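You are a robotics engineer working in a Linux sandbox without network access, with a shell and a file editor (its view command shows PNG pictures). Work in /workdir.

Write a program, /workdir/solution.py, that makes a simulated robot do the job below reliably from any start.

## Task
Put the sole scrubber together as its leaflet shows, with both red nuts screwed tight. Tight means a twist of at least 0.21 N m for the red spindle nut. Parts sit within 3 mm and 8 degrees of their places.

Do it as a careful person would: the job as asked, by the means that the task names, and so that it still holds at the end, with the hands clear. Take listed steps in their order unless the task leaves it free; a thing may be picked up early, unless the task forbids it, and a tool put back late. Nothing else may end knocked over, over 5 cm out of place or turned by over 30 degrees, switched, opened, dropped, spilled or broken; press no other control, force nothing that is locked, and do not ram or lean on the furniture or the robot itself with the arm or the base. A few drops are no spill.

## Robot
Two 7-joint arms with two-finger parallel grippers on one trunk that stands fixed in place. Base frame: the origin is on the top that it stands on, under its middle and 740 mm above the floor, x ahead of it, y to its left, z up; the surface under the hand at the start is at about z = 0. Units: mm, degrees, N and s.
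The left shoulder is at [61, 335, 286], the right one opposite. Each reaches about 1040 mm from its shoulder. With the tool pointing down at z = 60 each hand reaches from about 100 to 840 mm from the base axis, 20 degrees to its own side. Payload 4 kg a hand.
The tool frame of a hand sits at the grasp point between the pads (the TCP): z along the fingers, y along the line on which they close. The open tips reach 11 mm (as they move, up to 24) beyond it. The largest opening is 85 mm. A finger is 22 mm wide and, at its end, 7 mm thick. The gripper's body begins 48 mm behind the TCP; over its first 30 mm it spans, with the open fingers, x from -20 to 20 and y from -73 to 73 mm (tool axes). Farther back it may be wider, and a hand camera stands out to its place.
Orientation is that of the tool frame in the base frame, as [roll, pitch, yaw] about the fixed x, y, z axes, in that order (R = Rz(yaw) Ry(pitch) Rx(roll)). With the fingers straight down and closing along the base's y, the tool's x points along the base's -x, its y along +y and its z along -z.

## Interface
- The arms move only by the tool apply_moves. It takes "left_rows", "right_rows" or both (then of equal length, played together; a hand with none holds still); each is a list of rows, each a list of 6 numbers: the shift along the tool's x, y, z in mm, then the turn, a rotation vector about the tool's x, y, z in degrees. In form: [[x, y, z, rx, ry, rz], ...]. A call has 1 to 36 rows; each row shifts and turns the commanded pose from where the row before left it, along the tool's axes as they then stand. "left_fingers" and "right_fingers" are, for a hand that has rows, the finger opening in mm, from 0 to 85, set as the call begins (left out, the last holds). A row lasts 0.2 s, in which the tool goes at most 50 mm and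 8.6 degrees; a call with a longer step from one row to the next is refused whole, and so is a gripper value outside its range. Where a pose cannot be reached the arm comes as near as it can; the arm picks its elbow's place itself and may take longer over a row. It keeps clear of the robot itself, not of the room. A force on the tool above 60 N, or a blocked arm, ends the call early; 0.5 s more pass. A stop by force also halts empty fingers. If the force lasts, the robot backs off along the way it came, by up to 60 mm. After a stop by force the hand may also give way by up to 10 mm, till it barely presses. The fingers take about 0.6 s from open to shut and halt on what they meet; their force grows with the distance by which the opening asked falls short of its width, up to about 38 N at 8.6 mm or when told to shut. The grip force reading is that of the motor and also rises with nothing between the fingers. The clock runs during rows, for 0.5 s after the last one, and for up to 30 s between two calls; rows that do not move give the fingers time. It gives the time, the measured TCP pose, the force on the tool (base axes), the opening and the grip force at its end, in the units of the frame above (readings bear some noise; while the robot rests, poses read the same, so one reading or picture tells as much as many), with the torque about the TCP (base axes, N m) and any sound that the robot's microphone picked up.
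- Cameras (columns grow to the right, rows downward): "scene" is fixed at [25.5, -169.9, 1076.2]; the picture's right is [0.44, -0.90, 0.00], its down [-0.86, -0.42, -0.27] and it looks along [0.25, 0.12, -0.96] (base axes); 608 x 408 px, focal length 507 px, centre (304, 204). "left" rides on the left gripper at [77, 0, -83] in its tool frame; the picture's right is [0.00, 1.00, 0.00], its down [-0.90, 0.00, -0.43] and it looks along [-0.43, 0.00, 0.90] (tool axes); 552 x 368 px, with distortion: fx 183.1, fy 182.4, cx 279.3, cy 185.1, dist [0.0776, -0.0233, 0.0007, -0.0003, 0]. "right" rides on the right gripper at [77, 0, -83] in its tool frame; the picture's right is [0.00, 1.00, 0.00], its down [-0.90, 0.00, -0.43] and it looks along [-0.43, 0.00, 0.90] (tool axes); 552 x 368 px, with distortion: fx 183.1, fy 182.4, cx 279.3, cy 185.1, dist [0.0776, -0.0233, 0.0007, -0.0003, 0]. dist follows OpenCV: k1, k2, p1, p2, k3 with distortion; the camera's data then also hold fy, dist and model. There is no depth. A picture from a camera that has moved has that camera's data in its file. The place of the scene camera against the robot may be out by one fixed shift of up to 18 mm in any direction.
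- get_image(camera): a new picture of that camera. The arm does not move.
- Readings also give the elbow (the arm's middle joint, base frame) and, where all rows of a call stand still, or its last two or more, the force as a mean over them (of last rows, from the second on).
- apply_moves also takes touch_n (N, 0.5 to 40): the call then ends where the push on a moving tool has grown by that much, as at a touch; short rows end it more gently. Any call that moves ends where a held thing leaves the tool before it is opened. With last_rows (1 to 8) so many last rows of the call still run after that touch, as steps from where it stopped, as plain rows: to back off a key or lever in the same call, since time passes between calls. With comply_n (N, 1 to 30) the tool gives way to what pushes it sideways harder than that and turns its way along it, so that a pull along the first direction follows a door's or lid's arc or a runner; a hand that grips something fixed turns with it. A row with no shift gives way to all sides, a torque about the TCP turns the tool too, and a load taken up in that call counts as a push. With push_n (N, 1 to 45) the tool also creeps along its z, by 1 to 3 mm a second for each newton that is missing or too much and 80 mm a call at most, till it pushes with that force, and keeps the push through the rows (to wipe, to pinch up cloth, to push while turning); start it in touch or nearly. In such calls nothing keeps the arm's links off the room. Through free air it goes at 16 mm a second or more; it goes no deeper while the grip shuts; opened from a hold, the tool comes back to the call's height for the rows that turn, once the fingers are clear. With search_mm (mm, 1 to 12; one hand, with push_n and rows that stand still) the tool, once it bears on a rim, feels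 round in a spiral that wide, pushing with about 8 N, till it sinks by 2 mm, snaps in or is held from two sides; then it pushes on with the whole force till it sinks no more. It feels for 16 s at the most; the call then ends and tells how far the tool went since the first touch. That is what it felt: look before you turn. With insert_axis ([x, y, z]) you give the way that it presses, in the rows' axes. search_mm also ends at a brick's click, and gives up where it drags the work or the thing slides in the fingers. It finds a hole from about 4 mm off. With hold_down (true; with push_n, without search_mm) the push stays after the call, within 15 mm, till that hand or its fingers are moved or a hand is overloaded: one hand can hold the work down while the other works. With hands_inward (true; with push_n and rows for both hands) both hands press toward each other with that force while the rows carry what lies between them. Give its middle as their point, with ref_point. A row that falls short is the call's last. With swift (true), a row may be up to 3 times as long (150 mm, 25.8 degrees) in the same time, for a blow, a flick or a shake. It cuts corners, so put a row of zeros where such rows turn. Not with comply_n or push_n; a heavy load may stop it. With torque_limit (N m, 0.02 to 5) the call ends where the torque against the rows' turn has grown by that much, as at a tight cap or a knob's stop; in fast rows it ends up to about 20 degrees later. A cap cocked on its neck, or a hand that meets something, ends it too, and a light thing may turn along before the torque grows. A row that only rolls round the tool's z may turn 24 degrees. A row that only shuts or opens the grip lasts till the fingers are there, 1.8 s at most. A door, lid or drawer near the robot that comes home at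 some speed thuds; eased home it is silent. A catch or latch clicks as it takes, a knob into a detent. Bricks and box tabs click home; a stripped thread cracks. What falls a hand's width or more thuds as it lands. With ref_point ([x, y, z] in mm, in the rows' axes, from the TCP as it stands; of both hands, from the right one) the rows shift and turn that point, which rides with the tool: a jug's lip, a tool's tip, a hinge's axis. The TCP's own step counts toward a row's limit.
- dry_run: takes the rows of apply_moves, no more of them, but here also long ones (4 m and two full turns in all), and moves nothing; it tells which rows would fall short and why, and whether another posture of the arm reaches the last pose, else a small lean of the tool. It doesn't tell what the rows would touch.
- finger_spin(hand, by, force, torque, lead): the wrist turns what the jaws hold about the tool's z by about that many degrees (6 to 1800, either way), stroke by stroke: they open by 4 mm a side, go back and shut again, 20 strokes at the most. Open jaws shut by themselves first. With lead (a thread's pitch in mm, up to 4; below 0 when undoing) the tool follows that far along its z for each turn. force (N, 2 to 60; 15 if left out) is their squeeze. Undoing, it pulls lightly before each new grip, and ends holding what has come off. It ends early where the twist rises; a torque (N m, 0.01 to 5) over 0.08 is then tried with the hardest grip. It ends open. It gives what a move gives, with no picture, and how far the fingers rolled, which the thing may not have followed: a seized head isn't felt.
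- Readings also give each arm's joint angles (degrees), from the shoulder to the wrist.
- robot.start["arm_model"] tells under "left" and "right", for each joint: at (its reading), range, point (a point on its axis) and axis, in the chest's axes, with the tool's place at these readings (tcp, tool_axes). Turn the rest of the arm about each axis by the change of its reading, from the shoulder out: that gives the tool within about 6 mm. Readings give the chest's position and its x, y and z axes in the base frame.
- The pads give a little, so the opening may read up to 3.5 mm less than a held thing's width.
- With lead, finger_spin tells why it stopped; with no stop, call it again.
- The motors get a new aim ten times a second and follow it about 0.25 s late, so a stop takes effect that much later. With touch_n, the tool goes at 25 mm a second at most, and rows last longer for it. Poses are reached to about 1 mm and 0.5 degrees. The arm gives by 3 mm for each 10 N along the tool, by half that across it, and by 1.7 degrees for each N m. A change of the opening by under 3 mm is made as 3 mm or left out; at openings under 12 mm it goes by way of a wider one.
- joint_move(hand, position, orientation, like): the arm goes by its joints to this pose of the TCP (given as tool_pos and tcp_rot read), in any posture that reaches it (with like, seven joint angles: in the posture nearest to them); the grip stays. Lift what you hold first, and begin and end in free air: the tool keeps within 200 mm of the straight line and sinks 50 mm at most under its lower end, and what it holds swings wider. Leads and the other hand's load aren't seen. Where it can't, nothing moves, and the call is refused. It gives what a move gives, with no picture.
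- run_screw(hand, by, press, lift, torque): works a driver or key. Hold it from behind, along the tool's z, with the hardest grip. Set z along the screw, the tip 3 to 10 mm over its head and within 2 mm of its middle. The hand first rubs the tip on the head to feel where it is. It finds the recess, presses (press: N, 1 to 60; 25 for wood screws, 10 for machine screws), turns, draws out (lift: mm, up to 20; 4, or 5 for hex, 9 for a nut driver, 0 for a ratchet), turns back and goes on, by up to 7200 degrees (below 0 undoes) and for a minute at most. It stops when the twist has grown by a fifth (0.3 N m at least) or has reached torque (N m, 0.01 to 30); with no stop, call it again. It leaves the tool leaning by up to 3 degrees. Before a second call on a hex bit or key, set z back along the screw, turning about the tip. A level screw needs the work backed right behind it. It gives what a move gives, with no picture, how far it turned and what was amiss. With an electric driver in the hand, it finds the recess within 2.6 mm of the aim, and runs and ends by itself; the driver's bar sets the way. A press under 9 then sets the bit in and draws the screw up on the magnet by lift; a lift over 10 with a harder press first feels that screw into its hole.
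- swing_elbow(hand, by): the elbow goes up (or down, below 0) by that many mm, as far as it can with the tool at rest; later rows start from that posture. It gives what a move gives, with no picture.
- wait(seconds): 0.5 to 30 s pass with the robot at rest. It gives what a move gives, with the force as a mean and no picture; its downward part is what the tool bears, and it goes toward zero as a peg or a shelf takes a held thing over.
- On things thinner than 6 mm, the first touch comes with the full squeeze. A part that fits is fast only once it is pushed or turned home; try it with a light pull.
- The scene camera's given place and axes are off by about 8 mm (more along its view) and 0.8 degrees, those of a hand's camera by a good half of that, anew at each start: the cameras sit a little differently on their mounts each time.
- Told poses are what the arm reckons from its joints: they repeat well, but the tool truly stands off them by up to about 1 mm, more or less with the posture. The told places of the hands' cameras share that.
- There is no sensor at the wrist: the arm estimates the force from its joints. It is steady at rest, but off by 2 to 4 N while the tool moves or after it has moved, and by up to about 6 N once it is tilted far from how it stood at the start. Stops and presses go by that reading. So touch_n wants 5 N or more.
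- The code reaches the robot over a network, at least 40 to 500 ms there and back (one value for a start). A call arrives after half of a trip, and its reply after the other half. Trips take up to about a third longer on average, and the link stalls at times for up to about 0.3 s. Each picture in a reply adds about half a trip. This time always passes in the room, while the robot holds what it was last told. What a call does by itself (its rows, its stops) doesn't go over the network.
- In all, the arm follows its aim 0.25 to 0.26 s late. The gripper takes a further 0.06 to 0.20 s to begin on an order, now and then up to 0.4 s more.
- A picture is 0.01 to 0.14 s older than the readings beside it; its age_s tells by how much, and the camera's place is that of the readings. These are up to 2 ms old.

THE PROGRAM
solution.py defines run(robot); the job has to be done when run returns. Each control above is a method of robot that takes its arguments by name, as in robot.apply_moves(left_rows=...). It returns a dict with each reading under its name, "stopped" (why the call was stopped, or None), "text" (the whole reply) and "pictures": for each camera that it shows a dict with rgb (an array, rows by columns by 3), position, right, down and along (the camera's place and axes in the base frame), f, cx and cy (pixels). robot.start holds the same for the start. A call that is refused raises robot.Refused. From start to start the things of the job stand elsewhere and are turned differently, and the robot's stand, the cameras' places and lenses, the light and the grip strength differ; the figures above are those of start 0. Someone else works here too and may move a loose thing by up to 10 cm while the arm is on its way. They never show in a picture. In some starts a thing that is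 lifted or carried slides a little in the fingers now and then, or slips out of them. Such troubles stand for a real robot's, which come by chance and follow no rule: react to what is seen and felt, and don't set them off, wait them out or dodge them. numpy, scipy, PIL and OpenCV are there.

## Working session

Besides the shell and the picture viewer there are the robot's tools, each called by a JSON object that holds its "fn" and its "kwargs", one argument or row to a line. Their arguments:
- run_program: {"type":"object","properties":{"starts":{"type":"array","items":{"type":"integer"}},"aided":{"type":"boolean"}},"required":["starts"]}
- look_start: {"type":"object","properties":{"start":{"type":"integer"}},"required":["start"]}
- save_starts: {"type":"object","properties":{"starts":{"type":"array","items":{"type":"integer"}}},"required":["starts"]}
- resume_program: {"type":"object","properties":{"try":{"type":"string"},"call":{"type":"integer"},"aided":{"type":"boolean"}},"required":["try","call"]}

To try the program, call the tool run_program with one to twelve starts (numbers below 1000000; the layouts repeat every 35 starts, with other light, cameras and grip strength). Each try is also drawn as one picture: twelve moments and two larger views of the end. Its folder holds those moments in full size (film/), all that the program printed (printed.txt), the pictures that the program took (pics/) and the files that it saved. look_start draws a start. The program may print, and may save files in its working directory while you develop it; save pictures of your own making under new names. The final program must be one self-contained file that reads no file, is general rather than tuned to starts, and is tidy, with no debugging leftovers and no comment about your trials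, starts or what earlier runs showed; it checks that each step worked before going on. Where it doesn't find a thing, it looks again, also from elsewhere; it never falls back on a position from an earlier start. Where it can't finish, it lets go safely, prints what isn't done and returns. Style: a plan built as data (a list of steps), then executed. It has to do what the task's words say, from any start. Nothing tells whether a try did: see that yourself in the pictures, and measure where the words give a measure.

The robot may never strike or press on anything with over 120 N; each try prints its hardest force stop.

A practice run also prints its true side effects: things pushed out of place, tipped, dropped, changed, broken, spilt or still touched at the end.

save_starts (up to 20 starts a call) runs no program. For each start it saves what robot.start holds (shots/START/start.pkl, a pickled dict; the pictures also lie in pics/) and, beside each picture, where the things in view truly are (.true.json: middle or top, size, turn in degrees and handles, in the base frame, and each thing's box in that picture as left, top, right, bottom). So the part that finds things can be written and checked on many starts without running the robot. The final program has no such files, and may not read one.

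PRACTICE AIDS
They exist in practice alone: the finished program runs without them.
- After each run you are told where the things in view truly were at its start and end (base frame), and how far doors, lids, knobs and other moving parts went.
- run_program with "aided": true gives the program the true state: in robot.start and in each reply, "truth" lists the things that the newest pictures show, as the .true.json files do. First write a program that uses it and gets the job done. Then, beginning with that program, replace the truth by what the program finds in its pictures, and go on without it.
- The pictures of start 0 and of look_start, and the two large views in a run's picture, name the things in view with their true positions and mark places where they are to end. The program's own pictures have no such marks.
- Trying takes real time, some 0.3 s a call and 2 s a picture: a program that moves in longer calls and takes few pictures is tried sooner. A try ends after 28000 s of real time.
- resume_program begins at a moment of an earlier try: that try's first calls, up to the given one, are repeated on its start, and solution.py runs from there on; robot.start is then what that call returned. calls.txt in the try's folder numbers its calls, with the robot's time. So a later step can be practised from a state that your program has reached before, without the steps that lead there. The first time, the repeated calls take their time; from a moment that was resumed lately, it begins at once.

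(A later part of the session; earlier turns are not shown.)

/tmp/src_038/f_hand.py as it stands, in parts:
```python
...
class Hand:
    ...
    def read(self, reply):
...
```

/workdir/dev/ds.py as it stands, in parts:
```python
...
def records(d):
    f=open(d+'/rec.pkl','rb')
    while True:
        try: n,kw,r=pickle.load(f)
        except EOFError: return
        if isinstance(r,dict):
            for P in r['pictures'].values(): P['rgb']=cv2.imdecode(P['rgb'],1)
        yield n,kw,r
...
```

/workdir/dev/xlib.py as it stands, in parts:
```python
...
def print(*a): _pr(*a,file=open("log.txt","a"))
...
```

{"fn": "run_program", "kwargs": {
  "starts": [117,118,119,120,121,122,123,124,140,141],
  "aided": true
}}

```text
start 117: the program ran to its end; ended at 1710 s after 787 calls; force stops 0; side effects: none; picture: runs/040_start117/film.png
truly, at the start (base frame, mm): black brush ring middle [226.0, 199.0, 9.0], turned -111.0 degrees; blue brush ring middle [440.0, 254.0, 9.0], turned 66.0 degrees; white brush ring middle [550.0, 274.0, 9.0], turned -60.0 degrees; flange middle [198.0, 285.0, 5.0], turned -174.0 degrees; flange middle [296.0, 102.0, 5.0], turned -160.0 degrees; splash guard middle [366.0, 263.0, 31.0], turned -9.0 degrees; black brush ring middle [322.0, -376.0, 9.0], turned 72.0 degrees; blue brush ring middle [512.0, -415.0, 9.0], turned -48.0 degrees; white brush ring middle [156.0, -115.0, 9.0], turned 15.0 degrees; flange middle [285.0, -7.0, 5.0], turned -92.0 degrees; flange middle [155.0, -29.0, 5.0], turned 119.0 degrees; splash guard middle [274.0, -263.0, 31.0], turned -163.0 degrees; flat sole brush middle [406.0, -261.0, 16.0], turned -120.0 degrees; red spindle nut middle [391.0, 164.0, 7.0], turned 140.0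 degrees; red spindle nut middle [546.0, -295.0, 7.0], turned -133.0 degrees; worn stud middle [412.0, 420.0, 133.0], turned -90.0 degrees
truly, at the end (base frame, mm): black brush ring middle [428.0, -100.0, 74.0], turned -180.0 degrees; blue brush ring middle [428.0, -100.0, 92.0], turned 3.0 degrees; white brush ring middle [428.0, 60.0, 110.0], turned -1.0 degrees; flange middle [428.0, 60.0, 123.0], turned 91.0 degrees; flange middle [428.0, -100.0, 123.0], turned 180.0 degrees; splash guard middle [428.0, -155.0, 84.0], turned 90.0 degrees; black brush ring middle [428.0, 60.0, 74.0], turned 88.0 degrees; blue brush ring middle [428.0, 60.0, 92.0], turned 180.0 degrees; white brush ring middle [428.0, -101.0, 110.0], turned 90.0 degrees; splash guard middle [428.0, 115.0, 81.0], turned -90.0 degrees; flat sole brush middle [428.0, -20.0, 66.0], turned -90.0 degrees; red spindle nut middle [428.0, 60.0, 135.0], turned -140.0 degrees; red spindle nut middle [428.0, -100.0, 135.0], turned -54.0 degrees
The sole scrubber is put together and both nuts are tight.

start 118: the program ran to its end; ended at 1511 s after 676 calls; force stops 0; side effects: none; picture: runs/040_start118/film.png
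truly, at the start (base frame, mm): black brush ring middle [350.0, 289.0, 9.0], turned 81.0 degrees; blue brush ring middle [564.0, 309.0, 9.0], turned 158.0 degrees; white brush ring middle [400.0, 395.0, 9.0], turned 102.0 degrees; flange middle [293.0, 363.0, 5.0], turned -27.0 degrees; flange middle [273.0, 266.0, 5.0], turned 90.0 degrees; splash guard middle [449.0, 259.0, 31.0], turned 6.0 degrees; black brush ring middle [452.0, -183.0, 9.0], turned -108.0 degrees; blue brush ring middle [461.0, -336.0, 9.0], turned 68.0 degrees; white brush ring middle [278.0, -236.0, 9.0], turned -40.0 degrees; flange middle [372.0, -205.0, 5.0], turned -166.0 degrees; flange middle [218.0, -123.0, 5.0], turned 168.0 degrees; splash guard middle [235.0, -6.0, 31.0], turned 116.0 degrees; flat sole brush middle [258.0, 145.0, 16.0], turned 68.0 degrees; red spindle nut middle [159.0, 331.0, 7.0], turned 143.0 degrees; red spindle nut middle [195.0, -217.0, 7.0], turned -123.0 degrees; worn stud middle [412.0, 470.0, 133.0], turned -90.0 degrees
truly, at the end (base frame, mm): black brush ring middle [428.0, 110.0, 74.0], turned 87.0 degrees; blue brush ring middle [428.0, 110.0, 92.0], turned 179.0 degrees; white brush ring middle [428.0, 110.0, 110.0], turned -90.0 degrees; flange middle [428.0, 110.0, 123.0], turned -91.0 degrees; flange middle [428.0, -50.0, 123.0], turned 90.0 degrees; splash guard middle [428.0, 165.0, 81.0], turned 90.0 degrees; black brush ring middle [428.0, -50.0, 74.0], turned -91.0 degrees; blue brush ring middle [428.0, -50.0, 92.0], turned 90.0 degrees; white brush ring middle [428.0, -50.0, 110.0], turned 0.0 degrees; splash guard middle [428.0, -105.0, 81.0], turned 90.0 degrees; flat sole brush middle [427.0, 30.0, 66.0], turned 90.0 degrees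; red spindle nut middle [428.0, 110.0, 135.0], turned -42.0 degrees; red spindle nut middle [428.0, -50.0, 135.0], turned -128.0 degrees
The sole scrubber is put together and both nuts are tight.

start 119: the program ran to its end; ended at 1682 s after 780 calls; force stops 0; side effects: none; picture: runs/040_start119/film.png
truly, at the start (base frame, mm): black brush ring middle [274.0, -55.0, 9.0], turned 91.0 degrees; blue brush ring middle [466.0, 212.0, 9.0], turned -60.0 degrees; white brush ring middle [410.0, 298.0, 9.0], turned 170.0 degrees; flange middle [162.0, 170.0, 5.0], turned -154.0 degrees; flange middle [186.0, 265.0, 5.0], turned 133.0 degrees; splash guard middle [348.0, 174.0, 31.0], turned -153.0 degrees; black brush ring middle [391.0, -401.0, 9.0], turned -125.0 degrees; blue brush ring middle [442.0, -302.0, 9.0], turned -1.0 degrees; white brush ring middle [290.0, -141.0, 9.0], turned -83.0 degrees; flange middle [169.0, -23.0, 5.0], turned -111.0 degrees; flange middle [217.0, -374.0, 5.0], turned -4.0 degrees; splash guard middle [323.0, -233.0, 31.0], turned -171.0 degrees; flat sole brush middle [140.0, -149.0, 16.0], turned -153.0 degrees; red spindle nut middle [263.0, 32.0, 7.0], turned -40.0 degrees; red spindle nut middle [191.0, -240.0, 7.0], turned -54.0 degrees; scrubber leaflet middle [634.0, 1.0, 133.0], turned -90.0 degrees
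truly, at the end (base frame, mm): black brush ring middle [428.0, -100.0, 74.0], turned 88.0 degrees; blue brush ring middle [428.0, 59.0, 92.0], turned -90.0 degrees; white brush ring middle [428.0, -100.0, 110.0], turned 91.0 degrees; flange middle [428.0, -100.0, 123.0], turned 90.0 degrees; splash guard middle [428.0, -155.0, 81.0], turned -90.0 degrees; black brush ring middle [428.0, 60.0, 74.0], turned -91.0 degrees; blue brush ring middle [428.0, -100.0, 92.0], turned 0.0 degrees; white brush ring middle [428.0, 60.0, 110.0], turned 89.0 degrees; flange middle [428.0, 60.0, 123.0], turned 0.0 degrees; splash guard middle [428.0, 114.0, 81.0], turned -90.0 degrees; flat sole brush middle [429.0, -20.0, 66.0], turned -90.0 degrees; red spindle nut middle [428.0, 60.0, 135.0], turned -75.0 degrees; red spindle nut middle [428.0, -100.0, 135.0], turned -63.0 degrees
The sole scrubber is put together and both nuts are tight.

start 120: the program ran to its end; ended at 1300 s after 642 calls; force stops 0; side effects: none; picture: runs/040_start120/film.png
truly, at the start (base frame, mm): black brush ring middle [207.0, 237.0, 9.0], turned -81.0 degrees; blue brush ring middle [459.0, 210.0, 9.0], turned -150.0 degrees; white brush ring middle [463.0, 371.0, 9.0], turned -141.0 degrees; flange middle [259.0, 13.0, 5.0], turned -16.0 degrees; flange middle [362.0, 177.0, 5.0], turned 26.0 degrees; splash guard middle [190.0, 111.0, 31.0], turned -46.0 degrees; black brush ring middle [478.0, -205.0, 9.0], turned -105.0 degrees; blue brush ring middle [213.0, -336.0, 9.0], turned 40.0 degrees; white brush ring middle [284.0, -217.0, 9.0], turned 39.0 degrees; flange middle [572.0, -325.0, 5.0], turned -27.0 degrees; flange middle [201.0, -236.0, 5.0], turned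 -123.0 degrees; splash guard middle [393.0, -397.0, 31.0], turned 112.0 degrees; flat sole brush middle [216.0, -98.0, 16.0], turned 124.0 degrees; red spindle nut middle [325.0, -1.0, 7.0], turned -67.0 degrees; red spindle nut middle [398.0, -257.0, 7.0], turned 140.0 degrees; worn stud middle [360.0, 420.0, 133.0], turned -90.0 degrees
truly, at the end (base frame, mm): black brush ring middle [428.0, -100.0, 74.0], turned -90.0 degrees; blue brush ring middle [428.0, -100.0, 92.0], turned -180.0 degrees; white brush ring middle [428.0, 60.0, 110.0], turned -90.0 degrees; flange middle [428.0, 60.0, 123.0], turned 0.0 degrees; splash guard middle [428.0, -155.0, 81.0], turned -90.0 degrees; black brush ring middle [428.0, 59.0, 74.0], turned 180.0 degrees; blue brush ring middle [428.0, 60.0, 92.0], turned 90.0 degrees; white brush ring middle [428.0, -100.0, 110.0], turned 90.0 degrees; flange middle [428.0, -100.0, 123.0], turned -1.0 degrees; splash guard middle [429.0, 115.0, 81.0], turned 90.0 degrees; flat sole brush middle [428.0, -20.0, 66.0], turned -90.0 degrees; red spindle nut middle [428.0, -100.0, 135.0], turned -85.0 degrees; red spindle nut middle [428.0, 60.0, 135.0], turned 124.0 degrees
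The sole scrubber is put together and both nuts are tight.

start 121: the program ran to its end; ended at 1961 s after 870 calls; force stops 0; side effects: none; picture: runs/040_start121/film.png
truly, at the start (base frame, mm): black brush ring middle [455.0, 231.0, 9.0], turned -91.0 degrees; blue brush ring middle [280.0, 115.0, 9.0], turned -70.0 degrees; white brush ring middle [426.0, 318.0, 9.0], turned 163.0 degrees; flange middle [125.0, -88.0, 5.0], turned 167.0 degrees; flange middle [159.0, 121.0, 5.0], turned 11.0 degrees; splash guard middle [276.0, 293.0, 31.0], turned -33.0 degrees; black brush ring middle [530.0, -266.0, 9.0], turned -121.0 degrees; blue brush ring middle [470.0, -362.0, 9.0], turned -59.0 degrees; white brush ring middle [222.0, -90.0, 9.0], turned 100.0 degrees; flange middle [259.0, 17.0, 5.0], turned -166.0 degrees; flange middle [389.0, -328.0, 5.0], turned 49.0 degrees; splash guard middle [119.0, -160.0, 31.0], turned -74.0 degrees; flat sole brush middle [353.0, -230.0, 16.0], turned -132.0 degrees; red spindle nut middle [348.0, 287.0, 7.0], turned 128.0 degrees; red spindle nut middle [203.0, -191.0, 7.0], turned -23.0 degrees; scrubber leaflet middle [623.0, 9.0, 133.0], turned -93.0 degrees
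truly, at the end (base frame, mm): black brush ring middle [428.0, -50.0, 74.0], turned -89.0 degrees; blue brush ring middle [428.0, -50.0, 92.0], turned -90.0 degrees; white brush ring middle [428.0, 110.0, 110.0], turned 90.0 degrees; flange middle [428.0, -50.0, 123.0], turned 90.0 degrees; flange middle [428.0, 110.0, 123.0], turned 180.0 degrees; splash guard middle [428.0, -105.0, 81.0], turned -90.0 degrees; black brush ring middle [428.0, 110.0, 74.0], turned 0.0 degrees; blue brush ring middle [428.0, 110.0, 92.0], turned -1.0 degrees; white brush ring middle [428.0, -50.0, 110.0], turned 90.0 degrees; splash guard middle [429.0, 165.0, 81.0], turned 90.0 degrees; flat sole brush middle [428.0, 30.0, 66.0], turned -90.0 degrees; red spindle nut middle [428.0, -50.0, 135.0], turned 63.0 degrees; red spindle nut middle [428.0, 110.0, 135.0], turned -27.0 degrees
The sole scrubber is put together and both nuts are tight.

start 122: the program ran to its end; ended at 6080 s after 2050 calls; force stops 0; side effects: none; picture: runs/040_start122/film.png
truly, at the start (base frame, mm): black brush ring middle [282.0, 141.0, 9.0], turned 102.0 degrees; blue brush ring middle [410.0, 156.0, 9.0], turned 101.0 degrees; white brush ring middle [327.0, 276.0, 9.0], turned -17.0 degrees; flange middle [220.0, 245.0, 5.0], turned 146.0 degrees; flange middle [191.0, 82.0, 5.0], turned -139.0 degrees; splash guard middle [579.0, 198.0, 31.0], turned 43.0 degrees; black brush ring middle [540.0, -362.0, 9.0], turned 109.0 degrees; blue brush ring middle [376.0, -377.0, 9.0], turned 49.0 degrees; white brush ring middle [268.0, -302.0, 9.0], turned -140.0 degrees; flange middle [265.0, -455.0, 5.0], turned 131.0 degrees; flange middle [384.0, -277.0, 5.0], turned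 -143.0 degrees; splash guard middle [134.0, -237.0, 31.0], turned 119.0 degrees; flat sole brush middle [224.0, -133.0, 16.0], turned -5.0 degrees; red spindle nut middle [160.0, -45.0, 7.0], turned 99.0 degrees; red spindle nut middle [49.0, -218.0, 7.0], turned -162.0 degrees; scrubber leaflet middle [582.0, -70.0, 133.0], turned -90.0 degrees
truly, at the end (base frame, mm): black brush ring middle [378.0, -150.0, 74.0], turned 90.0 degrees; blue brush ring middle [378.0, -150.0, 92.0], turned 91.0 degrees; white brush ring middle [378.0, 10.0, 110.0], turned -90.0 degrees; splash guard middle [378.0, 65.0, 81.0], turned -90.0 degrees; black brush ring middle [378.0, 10.0, 74.0], turned -1.0 degrees; blue brush ring middle [378.0, 10.0, 92.0], turned -1.0 degrees; white brush ring middle [378.0, -150.0, 110.0], turned -90.0 degrees; flange middle [378.0, 10.0, 124.0], turned -91.0 degrees; flange middle [378.0, -150.0, 123.0], turned -180.0 degrees; splash guard middle [378.0, -205.0, 81.0], turned 90.0 degrees; flat sole brush middle [379.0, -70.0, 66.0], turned 90.0 degrees; red spindle nut middle [378.0, -150.0, 135.0], turned 93.0 degrees
Stopped, as no nut was found. Not done: [('mount', 'nut', 1), ('tighten', 'nut', 1)]

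start 123: the program ran to its end; ended at 1811 s after 763 calls; force stops 0; side effects: none; picture: runs/040_start123/film.png
truly, at the start (base frame, mm): black brush ring middle [274.0, 168.0, 9.0], turned 36.0 degrees; blue brush ring middle [373.0, 263.0, 9.0], turned -64.0 degrees; white brush ring middle [619.0, 219.0, 9.0], turned -47.0 degrees; flange middle [228.0, -37.0, 5.0], turned -25.0 degrees; flange middle [169.0, 165.0, 5.0], turned -112.0 degrees; splash guard middle [144.0, 242.0, 31.0], turned -63.0 degrees; black brush ring middle [415.0, -321.0, 9.0], turned 46.0 degrees; blue brush ring middle [572.0, -430.0, 9.0], turned 20.0 degrees; white brush ring middle [318.0, -269.0, 9.0], turned 124.0 degrees; flange middle [218.0, -257.0, 5.0], turned 64.0 degrees; flange middle [379.0, -462.0, 5.0], turned -96.0 degrees; splash guard middle [195.0, -452.0, 31.0], turned 82.0 degrees; flat sole brush middle [126.0, -220.0, 16.0], turned 174.0 degrees; red spindle nut middle [143.0, 28.0, 7.0], turned -123.0 degrees; red spindle nut middle [214.0, -384.0, 7.0], turned 158.0 degrees; scrubber leaflet middle [582.0, -70.0, 133.0], turned -90.0 degrees
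truly, at the end (base frame, mm): black brush ring middle [378.0, -150.0, 74.0], turned -2.0 degrees; blue brush ring middle [378.0, 10.0, 92.0], turned -90.0 degrees; white brush ring middle [378.0, 10.0, 110.0], turned 180.0 degrees; splash guard middle [378.0, 65.0, 81.0], turned 90.0 degrees; black brush ring middle [378.0, 10.0, 74.0], turned 90.0 degrees; blue brush ring middle [378.0, -150.0, 92.0], turned 90.0 degrees; white brush ring middle [378.0, -150.0, 110.0], turned 179.0 degrees; flange middle [378.0, 10.0, 123.0], turned 179.0 degrees; flange middle [378.0, -150.0, 123.0], turned -90.0 degrees; splash guard middle [378.0, -206.0, 81.0], turned 90.0 degrees; flat sole brush middle [379.0, -71.0, 66.0], turned 90.0 degrees; red spindle nut middle [378.0, -150.0, 135.0], turned 141.0 degrees; red spindle nut middle [378.0, 10.0, 135.0], turned 152.0 degrees
The sole scrubber is put together and both nuts are tight.

start 124: the program ran to its end; ended at 1361 s after 682 calls; force stops 0; side effects: none; picture: runs/040_start124/film.png
truly, at the start (base frame, mm): black brush ring middle [261.0, 130.0, 9.0], turned 8.0 degrees; blue brush ring middle [471.0, 85.0, 9.0], turned 174.0 degrees; white brush ring middle [489.0, 177.0, 9.0], turned 51.0 degrees; flange middle [126.0, -54.0, 5.0], turned -6.0 degrees; flange middle [259.0, 29.0, 5.0], turned -159.0 degrees; splash guard middle [288.0, -169.0, 31.0], turned -23.0 degrees; black brush ring middle [534.0, -475.0, 9.0], turned -26.0 degrees; blue brush ring middle [437.0, -454.0, 9.0], turned -20.0 degrees; white brush ring middle [123.0, -194.0, 9.0], turned -44.0 degrees; flange middle [388.0, -337.0, 5.0], turned -75.0 degrees; flange middle [321.0, -432.0, 5.0], turned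 -88.0 degrees; splash guard middle [132.0, -414.0, 31.0], turned -96.0 degrees; flat sole brush middle [103.0, 131.0, 16.0], turned -13.0 degrees; red spindle nut middle [306.0, -78.0, 7.0], turned 118.0 degrees; red spindle nut middle [474.0, -372.0, 7.0], turned 131.0 degrees; scrubber leaflet middle [619.0, -150.0, 133.0], turned -90.0 degrees
truly, at the end (base frame, mm): black brush ring middle [428.0, -40.0, 74.0], turned 0.0 degrees; blue brush ring middle [428.0, -40.0, 92.0], turned 91.0 degrees; white brush ring middle [428.0, -200.0, 110.0], turned 0.0 degrees; splash guard middle [428.0, -255.0, 81.0], turned -90.0 degrees; black brush ring middle [428.0, -200.0, 74.0], turned 0.0 degrees; blue brush ring middle [428.0, -200.0, 92.0], turned 0.0 degrees; white brush ring middle [428.0, -40.0, 110.0], turned -1.0 degrees; flange middle [428.0, -200.0, 123.0], turned 89.0 degrees; flange middle [428.0, -40.0, 123.0], turned 0.0 degrees; splash guard middle [429.0, 15.0, 81.0], turned 90.0 degrees; flat sole brush middle [429.0, -120.0, 66.0], turned -90.0 degrees; red spindle nut middle [428.0, -40.0, 135.0], turned 77.0 degrees; red spindle nut middle [428.0, -200.0, 135.0], turned 120.0 degrees
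The sole scrubber is put together and both nuts are tight.

start 140: the program ran to its end; ended at 1532 s after 707 calls; force stops 0; side effects: none; picture: runs/040_start140/film.png
truly, at the start (base frame, mm): black brush ring middle [160.0, -18.0, 9.0], turned 155.0 degrees; blue brush ring middle [486.0, 230.0, 9.0], turned -63.0 degrees; white brush ring middle [392.0, 217.0, 9.0], turned -172.0 degrees; flange middle [310.0, 187.0, 5.0], turned 133.0 degrees; flange middle [213.0, 321.0, 5.0], turned 146.0 degrees; splash guard middle [421.0, 327.0, 31.0], turned 48.0 degrees; black brush ring middle [375.0, -239.0, 9.0], turned 120.0 degrees; blue brush ring middle [399.0, -371.0, 9.0], turned -150.0 degrees; white brush ring middle [293.0, -33.0, 9.0], turned 20.0 degrees; flange middle [265.0, -346.0, 5.0], turned 140.0 degrees; flange middle [277.0, -210.0, 5.0], turned -52.0 degrees; splash guard middle [525.0, -307.0, 31.0], turned 119.0 degrees; flat sole brush middle [175.0, 174.0, 16.0], turned 141.0 degrees; red spindle nut middle [292.0, 264.0, 7.0], turned 159.0 degrees; red spindle nut middle [263.0, -132.0, 7.0], turned 14.0 degrees; scrubber leaflet middle [630.0, -35.0, 133.0], turned -90.0 degrees
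truly, at the end (base frame, mm): black brush ring middle [428.0, -100.0, 74.0], turned -90.0 degrees; blue brush ring middle [428.0, -100.0, 92.0], turned -90.0 degrees; white brush ring middle [428.0, 60.0, 110.0], turned 179.0 degrees; flange middle [428.0, -100.0, 123.0], turned 89.0 degrees; splash guard middle [427.0, -155.0, 81.0], turned -90.0 degrees; black brush ring middle [428.0, 60.0, 74.0], turned 179.0 degrees; blue brush ring middle [428.0, 60.0, 92.0], turned -91.0 degrees; white brush ring middle [428.0, -100.0, 110.0], turned -1.0 degrees; flange middle [428.0, 59.0, 123.0], turned 179.0 degrees; splash guard middle [429.0, 115.0, 81.0], turned -90.0 degrees; flat sole brush middle [428.0, -20.0, 66.0], turned 90.0 degrees; red spindle nut middle [428.0, -100.0, 135.0], turned 89.0 degrees; red spindle nut middle [428.0, 60.0, 135.0], turned 2.0 degrees
The sole scrubber is put together and both nuts are tight.

start 141: the program ran to its end; ended at 1551 s after 664 calls; force stops 0; side effects: none; picture: runs/040_start141/film.png
truly, at the start (base frame, mm): black brush ring middle [411.0, 341.0, 9.0], turned -156.0 degrees; blue brush ring middle [520.0, 284.0, 9.0], turned -128.0 degrees; white brush ring middle [274.0, 167.0, 9.0], turned 42.0 degrees; flange middle [273.0, -83.0, 5.0], turned -71.0 degrees; flange middle [176.0, 213.0, 5.0], turned 143.0 degrees; splash guard middle [394.0, 219.0, 31.0], turned -46.0 degrees; black brush ring middle [597.0, -358.0, 9.0], turned -10.0 degrees; blue brush ring middle [357.0, -282.0, 9.0], turned -172.0 degrees; white brush ring middle [402.0, -403.0, 9.0], turned 93.0 degrees; flange middle [174.0, -130.0, 5.0], turned -111.0 degrees; flange middle [215.0, -14.0, 5.0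], turned 107.0 degrees; splash guard middle [204.0, -239.0, 31.0], turned -101.0 degrees; flat sole brush middle [455.0, -278.0, 16.0], turned 152.0 degrees; red spindle nut middle [322.0, 247.0, 7.0], turned 178.0 degrees; red spindle nut middle [312.0, -358.0, 7.0], turned 71.0 degrees; scrubber leaflet middle [627.0, -25.0, 133.0], turned -89.0 degrees
truly, at the end (base frame, mm): black brush ring middle [428.0, 60.0, 74.0], turned -90.0 degrees; blue brush ring middle [428.0, -100.0, 92.0], turned 89.0 degrees; white brush ring middle [428.0, -100.0, 110.0], turned 0.0 degrees; flange middle [428.0, -100.0, 123.0], turned 89.0 degrees; splash guard middle [428.0, -155.0, 81.0], turned -90.0 degrees; black brush ring middle [428.0, -100.0, 74.0], turned 90.0 degrees; blue brush ring middle [428.0, 60.0, 92.0], turned -180.0 degrees; white brush ring middle [428.0, 60.0, 110.0], turned 180.0 degrees; flange middle [428.0, 60.0, 123.0], turned 90.0 degrees; splash guard middle [428.0, 115.0, 81.0], turned -90.0 degrees; flat sole brush middle [428.0, -20.0, 66.0], turned 90.0 degrees; red spindle nut middle [428.0, -100.0, 135.0], turned 108.0 degrees; red spindle nut middle [428.0, 60.0, 135.0], turned 89.0 degrees
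The sole scrubber is put together and both nuts are tight.
```

```bash
cd /workdir; for s in 117 118 119 120 121 123 124 140 141; do echo "-- $s"; grep -E "^!!|STOP|REFUSED|found|DRAG" runs/040_start$s/log.txt | grep -v "NOT ON SEAT" | cut -c1-150; done; echo; awk '/mount guard -1/{c++} c>=1' runs/040_start117/log.txt | head -24 | cut -c1-220; echo ---;  awk '/mount nut 1/{c++} c>=1' runs/040_start122/log.txt | head -12 | cut -c1-220; cat /tmp/ev_fall*.txt
```

```text
-- 117
#340 t=754.5 joint_move STOP stopped (right hand): the held thing left the tool; the commanded pose is now the measured one ['heard: thud']
!! #341 t=755.7 SETBACK in travel: the flange has slipped out of the fingers
#375  found (array([301.27, 221.49,   4.5 ]), array([-0.,  0.,  1.]), array([ 0.28, -0.96, -0.  ])) truth ([302.0, 222.0, 5.0], -170.0, 0)
-- 118
!! #555 t=1236.1 SETBACK in mount: the nut is not in its seat
-- 119
#256 t=570.4 apply_moves STOP stopped in row 3 (left hand): the held thing left the tool; the commanded pose is now the measured one ['heard: thud']
!! #257 t=571.5 SETBACK in pick: the white ring has slipped out of the fingers
#290  found (array([ 289.53, -140.31,    9.  ]), array([-0.,  0.,  1.]), array([ 0.6, -0.8, -0. ])) truth ([289.0, -140.0, 9.0], -79.0, 0)
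#308 t=724.0 joint_move STOP stopped (left hand): the held thing left the tool; the commanded pose is now the measured one ['heard: thud']
!! #309 t=725.3 SETBACK in travel: the white ring has slipped out of the fingers
#338  found (array([475.38, 194.54,   9.  ]), array([0., 0., 1.]), array([ 0.99, -0.13,  0.  ])) truth ([475.0, 195.0, 9.0], -162.0, 0)
-- 120
-- 121
!! #72 t=156.5 SETBACK in take: the fingers did not close well on the flange
#104  found (array([174.18, -53.21,   4.5 ]), array([0., 0., 1.]), array([-0.25, -0.97,  0.  ])) truth ([175.0, -54.0, 5.0], 171.0, 0)
#120 t=304.9 joint_move STOP stopped (left hand): the held thing left the tool; the commanded pose is now the measured one []
!! #121 t=306.1 SETBACK in travel: the flange has slipped out of the fingers
#150  found (array([265.73, -33.19,   4.5 ]), array([-0.,  0.,  1.]), array([ 0.24,  0.97, -0.  ])) truth ([267.0, -34.0, 5.0], -10.0, 180)
#169 t=461.8 apply_moves STOP stopped in row 4 (right hand): the held thing left the tool; the commanded pose is now the measured one ['heard: thud']
!! #170 t=463.0 SETBACK in pick: the flange has slipped out of the fingers
#206  found (array([157.91, 122.82,   4.5 ]), array([0., 0., 1.]), array([-0.97,  0.25,  0.  ])) truth ([158.0, 121.0, 5.0], -16.0, 0)
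#246 t=672.9 apply_moves STOP stopped in row 1 (right hand): the held thing left the tool; the commanded pose is now the measured one []
!! #247 t=674.1 SETBACK in pick: the flange has slipped out of the fingers
#284  found (array([157.86, 122.29,   4.5 ]), array([0., 0., 1.]), array([0.25, 0.97, 0.  ])) truth ([158.0, 121.0, 5.0], -18.0, 0)
-- 123
!! #98 t=230.6 SETBACK in take: the fingers did not close well on the flange
#135  found (array([ 264.17, -223.37,    4.5 ]), array([0., 0., 1.]), array([-0.96,  0.27,  0.  ])) truth ([264.0, -223.0, 5.0], 73.0, 0)
#155 t=410.4 apply_moves STOP stopped in row 24 (right hand): the held thing left the tool; the commanded pose is now the measured one []
!! #156 t=411.7 SETBACK in insert: the flange has slipped out of the fingers
!! #328 t=828.6 SETBACK in pick: the tool did not arrive: stopped in row 2 (left hand): the force on the tool changed by as much as was asked; the com
#330 DRAG white ring [619.77 218.99   9.  ] left [ 0.  0. -1.] [-60.   0.   0.]
#369  found (array([559.3 , 218.81,   9.  ]), array([-0.,  0.,  1.]), array([ 1.  , -0.09, -0.  ])) truth ([559.0, 219.0, 9.0], -47.0, 0)
-- 124
!! #380 t=800.1 SETBACK in mount: the guard is not in its seat
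-- 140
!! #142 t=316.5 SETBACK in pick: the black ring was not seen where it lay
#177  found (array([ 433.43, -300.64,    9.  ]), array([0., 0., 1.]), array([-0.7 ,  0.71,  0.  ])) truth ([433.0, -301.0, 9.0], 124.0, 0)
-- 141

== #402 t=939.0 mount guard -1
pick left [365. 263.   0.] up [0. 0. 1.] axis 1 yaw 82 lean 0 spare 16.0 gap 38.9
  held #415 [364.96 263.52] 81.1 w 4.1 in tool [ 0.31 -0.   64.3 ] truth ([365.0, 263.0, 31.0], -9.0, 0)
  in: calls 43 foot 54.0 slid 0.1 seat [ 427.64 -155.2    50.  ] 180 truth ([428.0, -155.0, 84.0], 90.0, 5)
== #467 t=1067.7 mount guard 1
pick left [ 274. -264.    0.] up [0. 0. 1.] axis 1 yaw 107 lean 0 spare 16.0 gap 69.0
  held #477 [ 274.51 -263.34] 107.5 w 4.1 in tool [-0.11 -0.   64.6 ] truth ([274.0, -264.0, 31.0], -163.0, 0)
  in: calls 5 foot 50.0 slid 2.3 seat [428.58 114.8   50.  ] 180 truth ([428.0, 115.0, 81.0], -90.0, 0)
== #489 t=1116.6 mount nut -1
pick right [ 546. -296.    0.] up [0. 0. 1.] axis None yaw 105 lean 0 spare 16.0 gap 17.3
  route 2
  held #505 [ 545.98 -295.52] 0.0 w 30.0 in tool [ 0.11 -0.   28.8 ] truth ([546.0, -295.0, 7.0], -133.0, 0)
  in: calls 5 foot 135.5 slid -0.3 seat [ 428.36 -100.68  135.  ] 120 truth ([428.0, -100.0, 142.0], -13.0, 0)
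  nut at 134.2 0.97 want 135.0
== #517 t=1181.7 tighten nut -1
  stroke 150.0 False z 154.2 q3 51.9 [(142.0, -163.0)]
  stroke 150.0 False z 154.2 q3 47.8 [(141.0, 47.0)]
  stroke 150.0 False z 154.5 q3 47.9 [(141.0, -103.0)]
  stroke 150.0 False z 153.5 q3 47.7 [(140.0, 107.0)]
  stroke 150.0 False z 152.9 q3 47.0 [(140.0, -44.0)]
  stroke 150.0 False z 154.0 q3 46.8 [(139.0, 166.0)]
  stroke 150.0 False z 153.4 q3 47.6 [(139.0, 16.0)]
  stroke 150.0 False z 154.7 q3 50.8 [(138.0, -134.0)]
  stroke 150.0 False z 153.6 q3 46.4 [(138.0, 76.0)]
---
== #661 t=1542.8 mount nut 1
pick left [  49. -218.    0.] up [0. 0. 1.] axis None yaw 35 lean 30 spare 16.0 gap 17.8
  slant [ 17.68  17.68 100.  ]
  held #677 [  48.76 -218.29] 0.0 w 29.2 in tool [-10.25   0.    28.03] truth ([49.0, -218.0, 7.0], -161.0, 0)
  slant [  0.  25. 138.]
#681 t=1583.5 joint_move STOP stopped (left hand): the held thing left the tool; the commanded pose is now the measured one ['heard: thud']
!! #682 t=1584.8 SETBACK in travel: the nut has slipped out of the fingers
== #682 t=1584.8 mount nut 1
#682 look_round [378.15  10.22 135.  ]
!! #691 NOT ON SEAT nut 4
  nut at 135.0 0.00 want 135.0
#691 search nut [  59.87 -185.99  177.52]
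ok  11 242 blue ring [ 215. -489.   27.] 94 round 2/4 38s err [0.6 0.1 0.5] tilt 90 z [-0.  1.  0.]
BAD 41 201 flange [ 239. -490.   20.] 78 round 7/8 423s none
BAD 41 1161 flange [ 239. -492.   20.] 81 round 6/7 277s none
BAD 42 92 flange [ 520. -175.   17.] 138 round 0/7 79s err [ 3.1  0.3 -1.2] tilt 79 z [-1.  -0.2  0.2]
BAD 45 330 blue ring [524.  -9.  26.] 46 round 0/1 8s err [ 0.1 -0.8 -5. ] tilt 45 z [-0.7 -0.   0.7]
ok  51 405 black ring [299. 270.  27.] 90 round 1/3 22s err [-0.7 -0.4  0.5] tilt 90 z [1.  0.1 0. ]
BAD 52 158 flange [ 392. -113.   59.] 12 round 0/2 38s err [-0.3  1.4 -0.4] tilt 39 z [ 0.  -0.6  0.8]
BAD 52 738 flange [ 396. -115.   58.] 12 round 0/2 35s err [-0.9  1.7 -0.5] tilt 37 z [ 0.1 -0.6  0.8]
ok  54 1014 white ring [469. -65.  78.] 68 round 1/7 36s err [ 0.1  0.2 -0.1] tilt 66 z [ 0.9 -0.1  0.4]
8 ok
BAD 36 538 white ring [417.  22.  77.] 90 round 3/4 54s none
ok  36 600 white ring [ 405. -283.   28.] 90 round 1/3 27s err [ 0.  -0.9 -0.5] tilt 90 z [-0.9  0.5  0. ]
BAD 38 420 blue ring [ 483. -122.   78.] 90 round 1/9 40s err [-0.5 -3.5 -7. ] tilt 90 z [0.9 0.4 0. ]
BAD 38 569 blue ring [ 484. -119.   77.] 90 round 7/8 125s none
BAD 45 903 flange [  6. -62.  20.] 65 round 5/7 113s err [ 0.9 -1.6 -3.1] tilt 45 z [-0.4 -0.6  0.7]
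BAD 45 990 flange [  9. -59.  20.] 90 round 8/9 91s none
BAD 47 786 flange [339. -11.   9.] 167 round 0/2 33s err [ 0.5 -0.6 -4.5] tilt 0 z [-0. -0.  1.]
BAD 49 694 flange [340. -98.   9.] 14 round 0/2 32s err [ 0.7 -0.7 -0.5] tilt 0 z [0. 0. 1.]
ok  52 381 blue ring [465. 127.  28.] 90 round 1/3 20s err [-0.5 -1.1 -0.5] tilt 90 z [-0.7  0.7  0. ]
ok  52 548 white ring [472. -89.  28.] 90 round 1/3 30s err [-1.  -0.3 -0.5] tilt 90 z [-0.9  0.4  0. ]
ok  52 590 white ring [ 467. -101.   27.] 90 round 2/4 44s err [-0.6 -0.5  0.5] tilt 90 z [-1.   0.3  0. ]
ok  52 654 white ring [ 480. -402.   28.] 90 round 1/3 27s err [-1.1 -0.  -0.5] tilt 90 z [ 0.9 -0.5  0. ]
15 ok
BAD 48 75 flange [376. -93.  60.] 164 round 0/2 19s err [-0.7  0.2 -1.6] tilt 0 z [-0. -0.  1.]
BAD 11 331 flange [ 428. -100.  124.] 0 round 6/7 118s none
ok  11 242 blue ring [ 215. -489.   27.] 94 round 2/4 30s err [0.6 0.1 0.5] tilt 90 z [-0.  1.  0.]
BAD 09 110 flange [397.  86.  70.] 90 round 8/9 114s none
BAD 09 703 flange [396.  84.  70.] 90 round 7/8 106s none
1 ok
```

```bash
cd /workdir; python dev/calls.py 040_start122 678 690 nut | cut -c1-330; cat > /tmp/l2.py <<'E'
exec(open('/workdir/dev/ds.py').read())
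S={}
for i,(n,kw,r) in enumerate(records('/workdir/runs/040_start122')):
    if i>680 and isinstance(r,dict):
        for t in r.get('truth',[]):
            if 'nut' in t['name']: S.setdefault((tuple(t['centre']),t['tilt']),[]).append(i)
for k,v in S.items(): print(k,len(v),v[:20])
E
python /tmp/l2.py; python dev/calls.py 040_start117 420 466 guard | cut -c1-230 | awk 'NR<8 || NR>36'
```

```text
678 t=1573.7 apply l 1 {'touch_n': 20} p [  58.2 -211.    40.2] r [ 180.  -30. -145.] w 29.2 g 27.8 F [-1.7  2.5  2.4]   [([54.0, -214.0, 18.0], -161.0, 0)]
679 t=1575.8 apply l 2 {'touch_n': 20} p [  58.5 -186.7   64.8] r [ 180.  -30. -145.] w 29.2 g 27.8 F [-1.6  2.5  1.6]   [([54.0, -190.0, 43.0], -161.0, 0)]
680 t=1581.0 apply l 4 {'touch_n': 20} p [  58.8 -186.   178.2] r [ 180.  -30. -145.] w 29.2 g 27.1 F [-1.   3.4  1. ]   [([54.0, -189.0, 156.0], -161.0, 0)]
681 t=1583.5 joint l   p [334.5 -41.6 205.2] r [180. -30. -97.] w 16.7 g 0.1 F [-1.9  2.   2.8] q [ 33.  19.  -4. 114. -41.  40.  91.] goal [ 28.  16.   0. 117. -43.  38.  90.] stopped (left hand): the held thing left the tool; the commanded pose  [([378.0, -150.0, 135.0], 93.0, 0)]
682 t=1584.8 apply l 1 {'left_fingers': 40.0} p [333.5 -42.7 204.8] r [180. -30. -97.] w 39.6 g 0.0 F [-1.3  2.   3.4]   [([378.0, -150.0, 135.0], 93.0, 0)]
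683 t=1586.2 apply l 1 {'left_fingers': 85.0} p [333.5 -42.7 204.8] r [180. -30. -97.] w 85.1 g 0.1 F [-1.2  1.9  3.2]   [([378.0, -150.0, 135.0], 93.0, 0)]
684 t=1589.4 joint l   p [408.2   9.9 199.7] r [180.   0. 180.] w 85.1 g 0.1 F [-0.7 -0.9  0.8] q [ 42.  28.  -1.  91.   1.  61. 137.]  [([378.0, -150.0, 135.0], 93.0, 0)]
685 image left [([378.0, -150.0, 135.0], 93.0, 0)]
686 t=1595.0 joint l   p [378.3  40.3 199.9] r [180.  -0. -90.] w 85.1 g 0.1 F [-0.7  0.   0.8] q [42. 23. -1. 99.  0. 58. 48.]  [([378.0, -150.0, 135.0], 93.0, 0)]
687 image left [([378.0, -150.0, 135.0], 93.0, 0)]
688 t=1601.0 joint l   p [348.   10.7 199.6] r [180.   0.  -0.] w 85.1 g 0.1 F [-1.2  0.8  0.4] q [ 48.  23.   1.  99.  -0.  58. -47.]  [([378.0, -150.0, 135.0], 93.0, 0)]
689 image left [([378.0, -150.0, 135.0], 93.0, 0)]
690 t=1606.6 joint l   p [377.8 -20.1 199.9] r [180.  -0.  90.] w 85.1 g 0.1 F [-1.8 -0.2 -0.8] q [  49.   28.    2.   90.   -1.   62. -137.]  [([378.0, -150.0, 135.0], 93.0, 0)]
((378.0, -150.0, 135.0), 0) 1370 [681, 682, 683, 684, 685, 686, 687, 688, 689, 690, 691, 692, 693, 694, 695, 696, 697, 698, 699, 700]
((160.0, 111.0, 15.0), 75) 1 [681]
((131.0, 433.0, 15.0), 90) 1 [682]
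((112.0, 696.0, 15.0), 90) 1 [683]
((99.0, 890.0, 15.0), 90) 1367 [684, 685, 686, 687, 688, 689, 690, 691, 692, 693, 694, 695, 696, 697, 698, 699, 700, 701, 702, 703]
420 t=980.6 joint l   p [ 427.6 -155.   243.5] r [-180.    0.   -0.] w 4.1 g 26.9 F [-0.3 -0.7 -0.5] q [ 53.  45.   2.  51.  -1.  85. -52.]  [([427.0, -155.0, 210.0], 90.0, 0)]
421 dry_run every row is in reach
422 t=985.8 apply l 4 {'touch_n': 12} p [ 427.5 -158.2  134.8] r [-180.    0.   -0.] w 4.1 g 27.4 F [-0.8 -0.8  0.3]   [([427.0, -159.0, 101.0], 90.0, 0)]
423 t=989.3 apply l 13 {'touch_n': 9} p [ 427.5 -158.1  121.4] r [-180.    0.   -0.] w 4.1 g 27.0 F [-0.3  0.6  0.8]  stopped in row 13 (left hand): the force on the tool changed by as muc [([427.0, -158.0, 88.0], 90.0, 0)]
424 t=990.4 apply l 1 {'touch_n': 15} p [ 427.1 -155.   124.8] r [180.   0.  -0.] w 4.1 g 26.9 F [-0.3 -1.2 -0.2]   [([426.0, -155.0, 92.0], 90.0, 0)]
425 t=993.0 apply l 15 {'touch_n': 5} p [ 427.3 -155.   121.4] r [180.   0.  -0.] w 4.1 g 27.6 F [-0.4 -2.  -0.1]  stopped in row 10 (left hand): the force on the tool changed by as muc [([427.0, -156.0, 88.0], 90.0, 0)]
426 t=993.9 apply l 1 {'touch_n': 15} p [ 426.3 -155.2  125.2] r [180.   0.  -0.] w 4.1 g 27.0 F [ 0.1 -1.5 -0.9]   [([426.0, -156.0, 92.0], 90.0, 0)]
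456 t=1044.3 apply l 1 {'touch_n': 15} p [ 426.4 -155.3  125.3] r [-180.    0.    0.] w 4.1 g 27.2 F [ 0.1 -0.7 -1. ]   [([425.0, -156.0, 92.0], 90.0, 0)]
457 t=1047.4 apply l 14 {'touch_n': 11} p [ 426.7 -155.8  121.4] r [-180.    0.    0.] w 4.1 g 26.8 F [-0.3 -0.2  0.5]  stopped in row 12 (left hand): the force on the tool changed by as muc [([426.0, -156.0, 88.0], 90.0, 0)]
458 t=1048.3 apply l 1 {'touch_n': 15} p [ 427.8 -155.2  125.5] r [-180.    0.    0.] w 4.1 g 26.8 F [-0.7 -0.6 -1.4]   [([427.0, -156.0, 92.0], 90.0, 0)]
459 t=1051.4 apply l 14 {'touch_n': 11} p [ 428.2 -156.   121.3] r [-180.    0.    0.] w 4.1 g 26.8 F [ 0.2 -0.5  0.3]  stopped in row 12 (left hand): the force on the tool changed by as muc [([427.0, -156.0, 88.0], 90.0, 0)]
460 t=1052.3 apply l 1 {'touch_n': 15} p [ 427.1 -155.2  125.2] r [-180.    0.   -0.] w 4.1 g 26.8 F [-0.7 -0.4 -0.7]   [([426.0, -156.0, 92.0], 90.0, 0)]
461 t=1055.3 apply l 14 {'touch_n': 11} p [ 427.6 -155.7  121.3] r [-180.    0.    0.] w 4.1 g 27.0 F [-0.7  0.   1.3]  stopped in row 12 (left hand): the force on the tool changed by as muc [([427.0, -156.0, 88.0], 90.0, 0)]
462 t=1056.2 apply l 1 {'touch_n': 15} p [ 427.4 -154.8  125.1] r [-180.    0.    0.] w 4.1 g 27.3 F [-0.6 -0.2 -0.5]   [([427.0, -155.0, 92.0], 90.0, 0)]
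463 t=1059.6 apply l 14 {'touch_n': 11} p [ 429.6 -154.8  118.4] r [180.   0.  -0.] w 4.1 g 27.1 F [2.2 0.4 9.2]   [([428.0, -155.0, 86.0], 90.0, 3)]
464 t=1061.1 apply l 1 {'left_fingers': 15.0} p [ 429.5 -154.8  118.2] r [180.   0.  -0.] w 14.8 g 0.0 F [-0.5 -0.9 -1. ]   [([428.0, -155.0, 84.0], 90.0, 5)]
465 t=1066.8 apply l 5 {'touch_n': 20} p [ 424.8 -155.   237.8] r [180.   0.  -0.] w 14.8 g 0.1 F [-0.2 -1.1 -0.4]   [([428.0, -155.0, 84.0], 90.0, 5)]
466 t=1067.7 apply l 1 {'touch_n': 20} p [ 427.5 -156.   243.7] r [-180.   -0.   -0.] w 14.8 g 0.0 F [-0.7 -1.   0.3]   [([428.0, -155.0, 84.0], 90.0, 5)]
```

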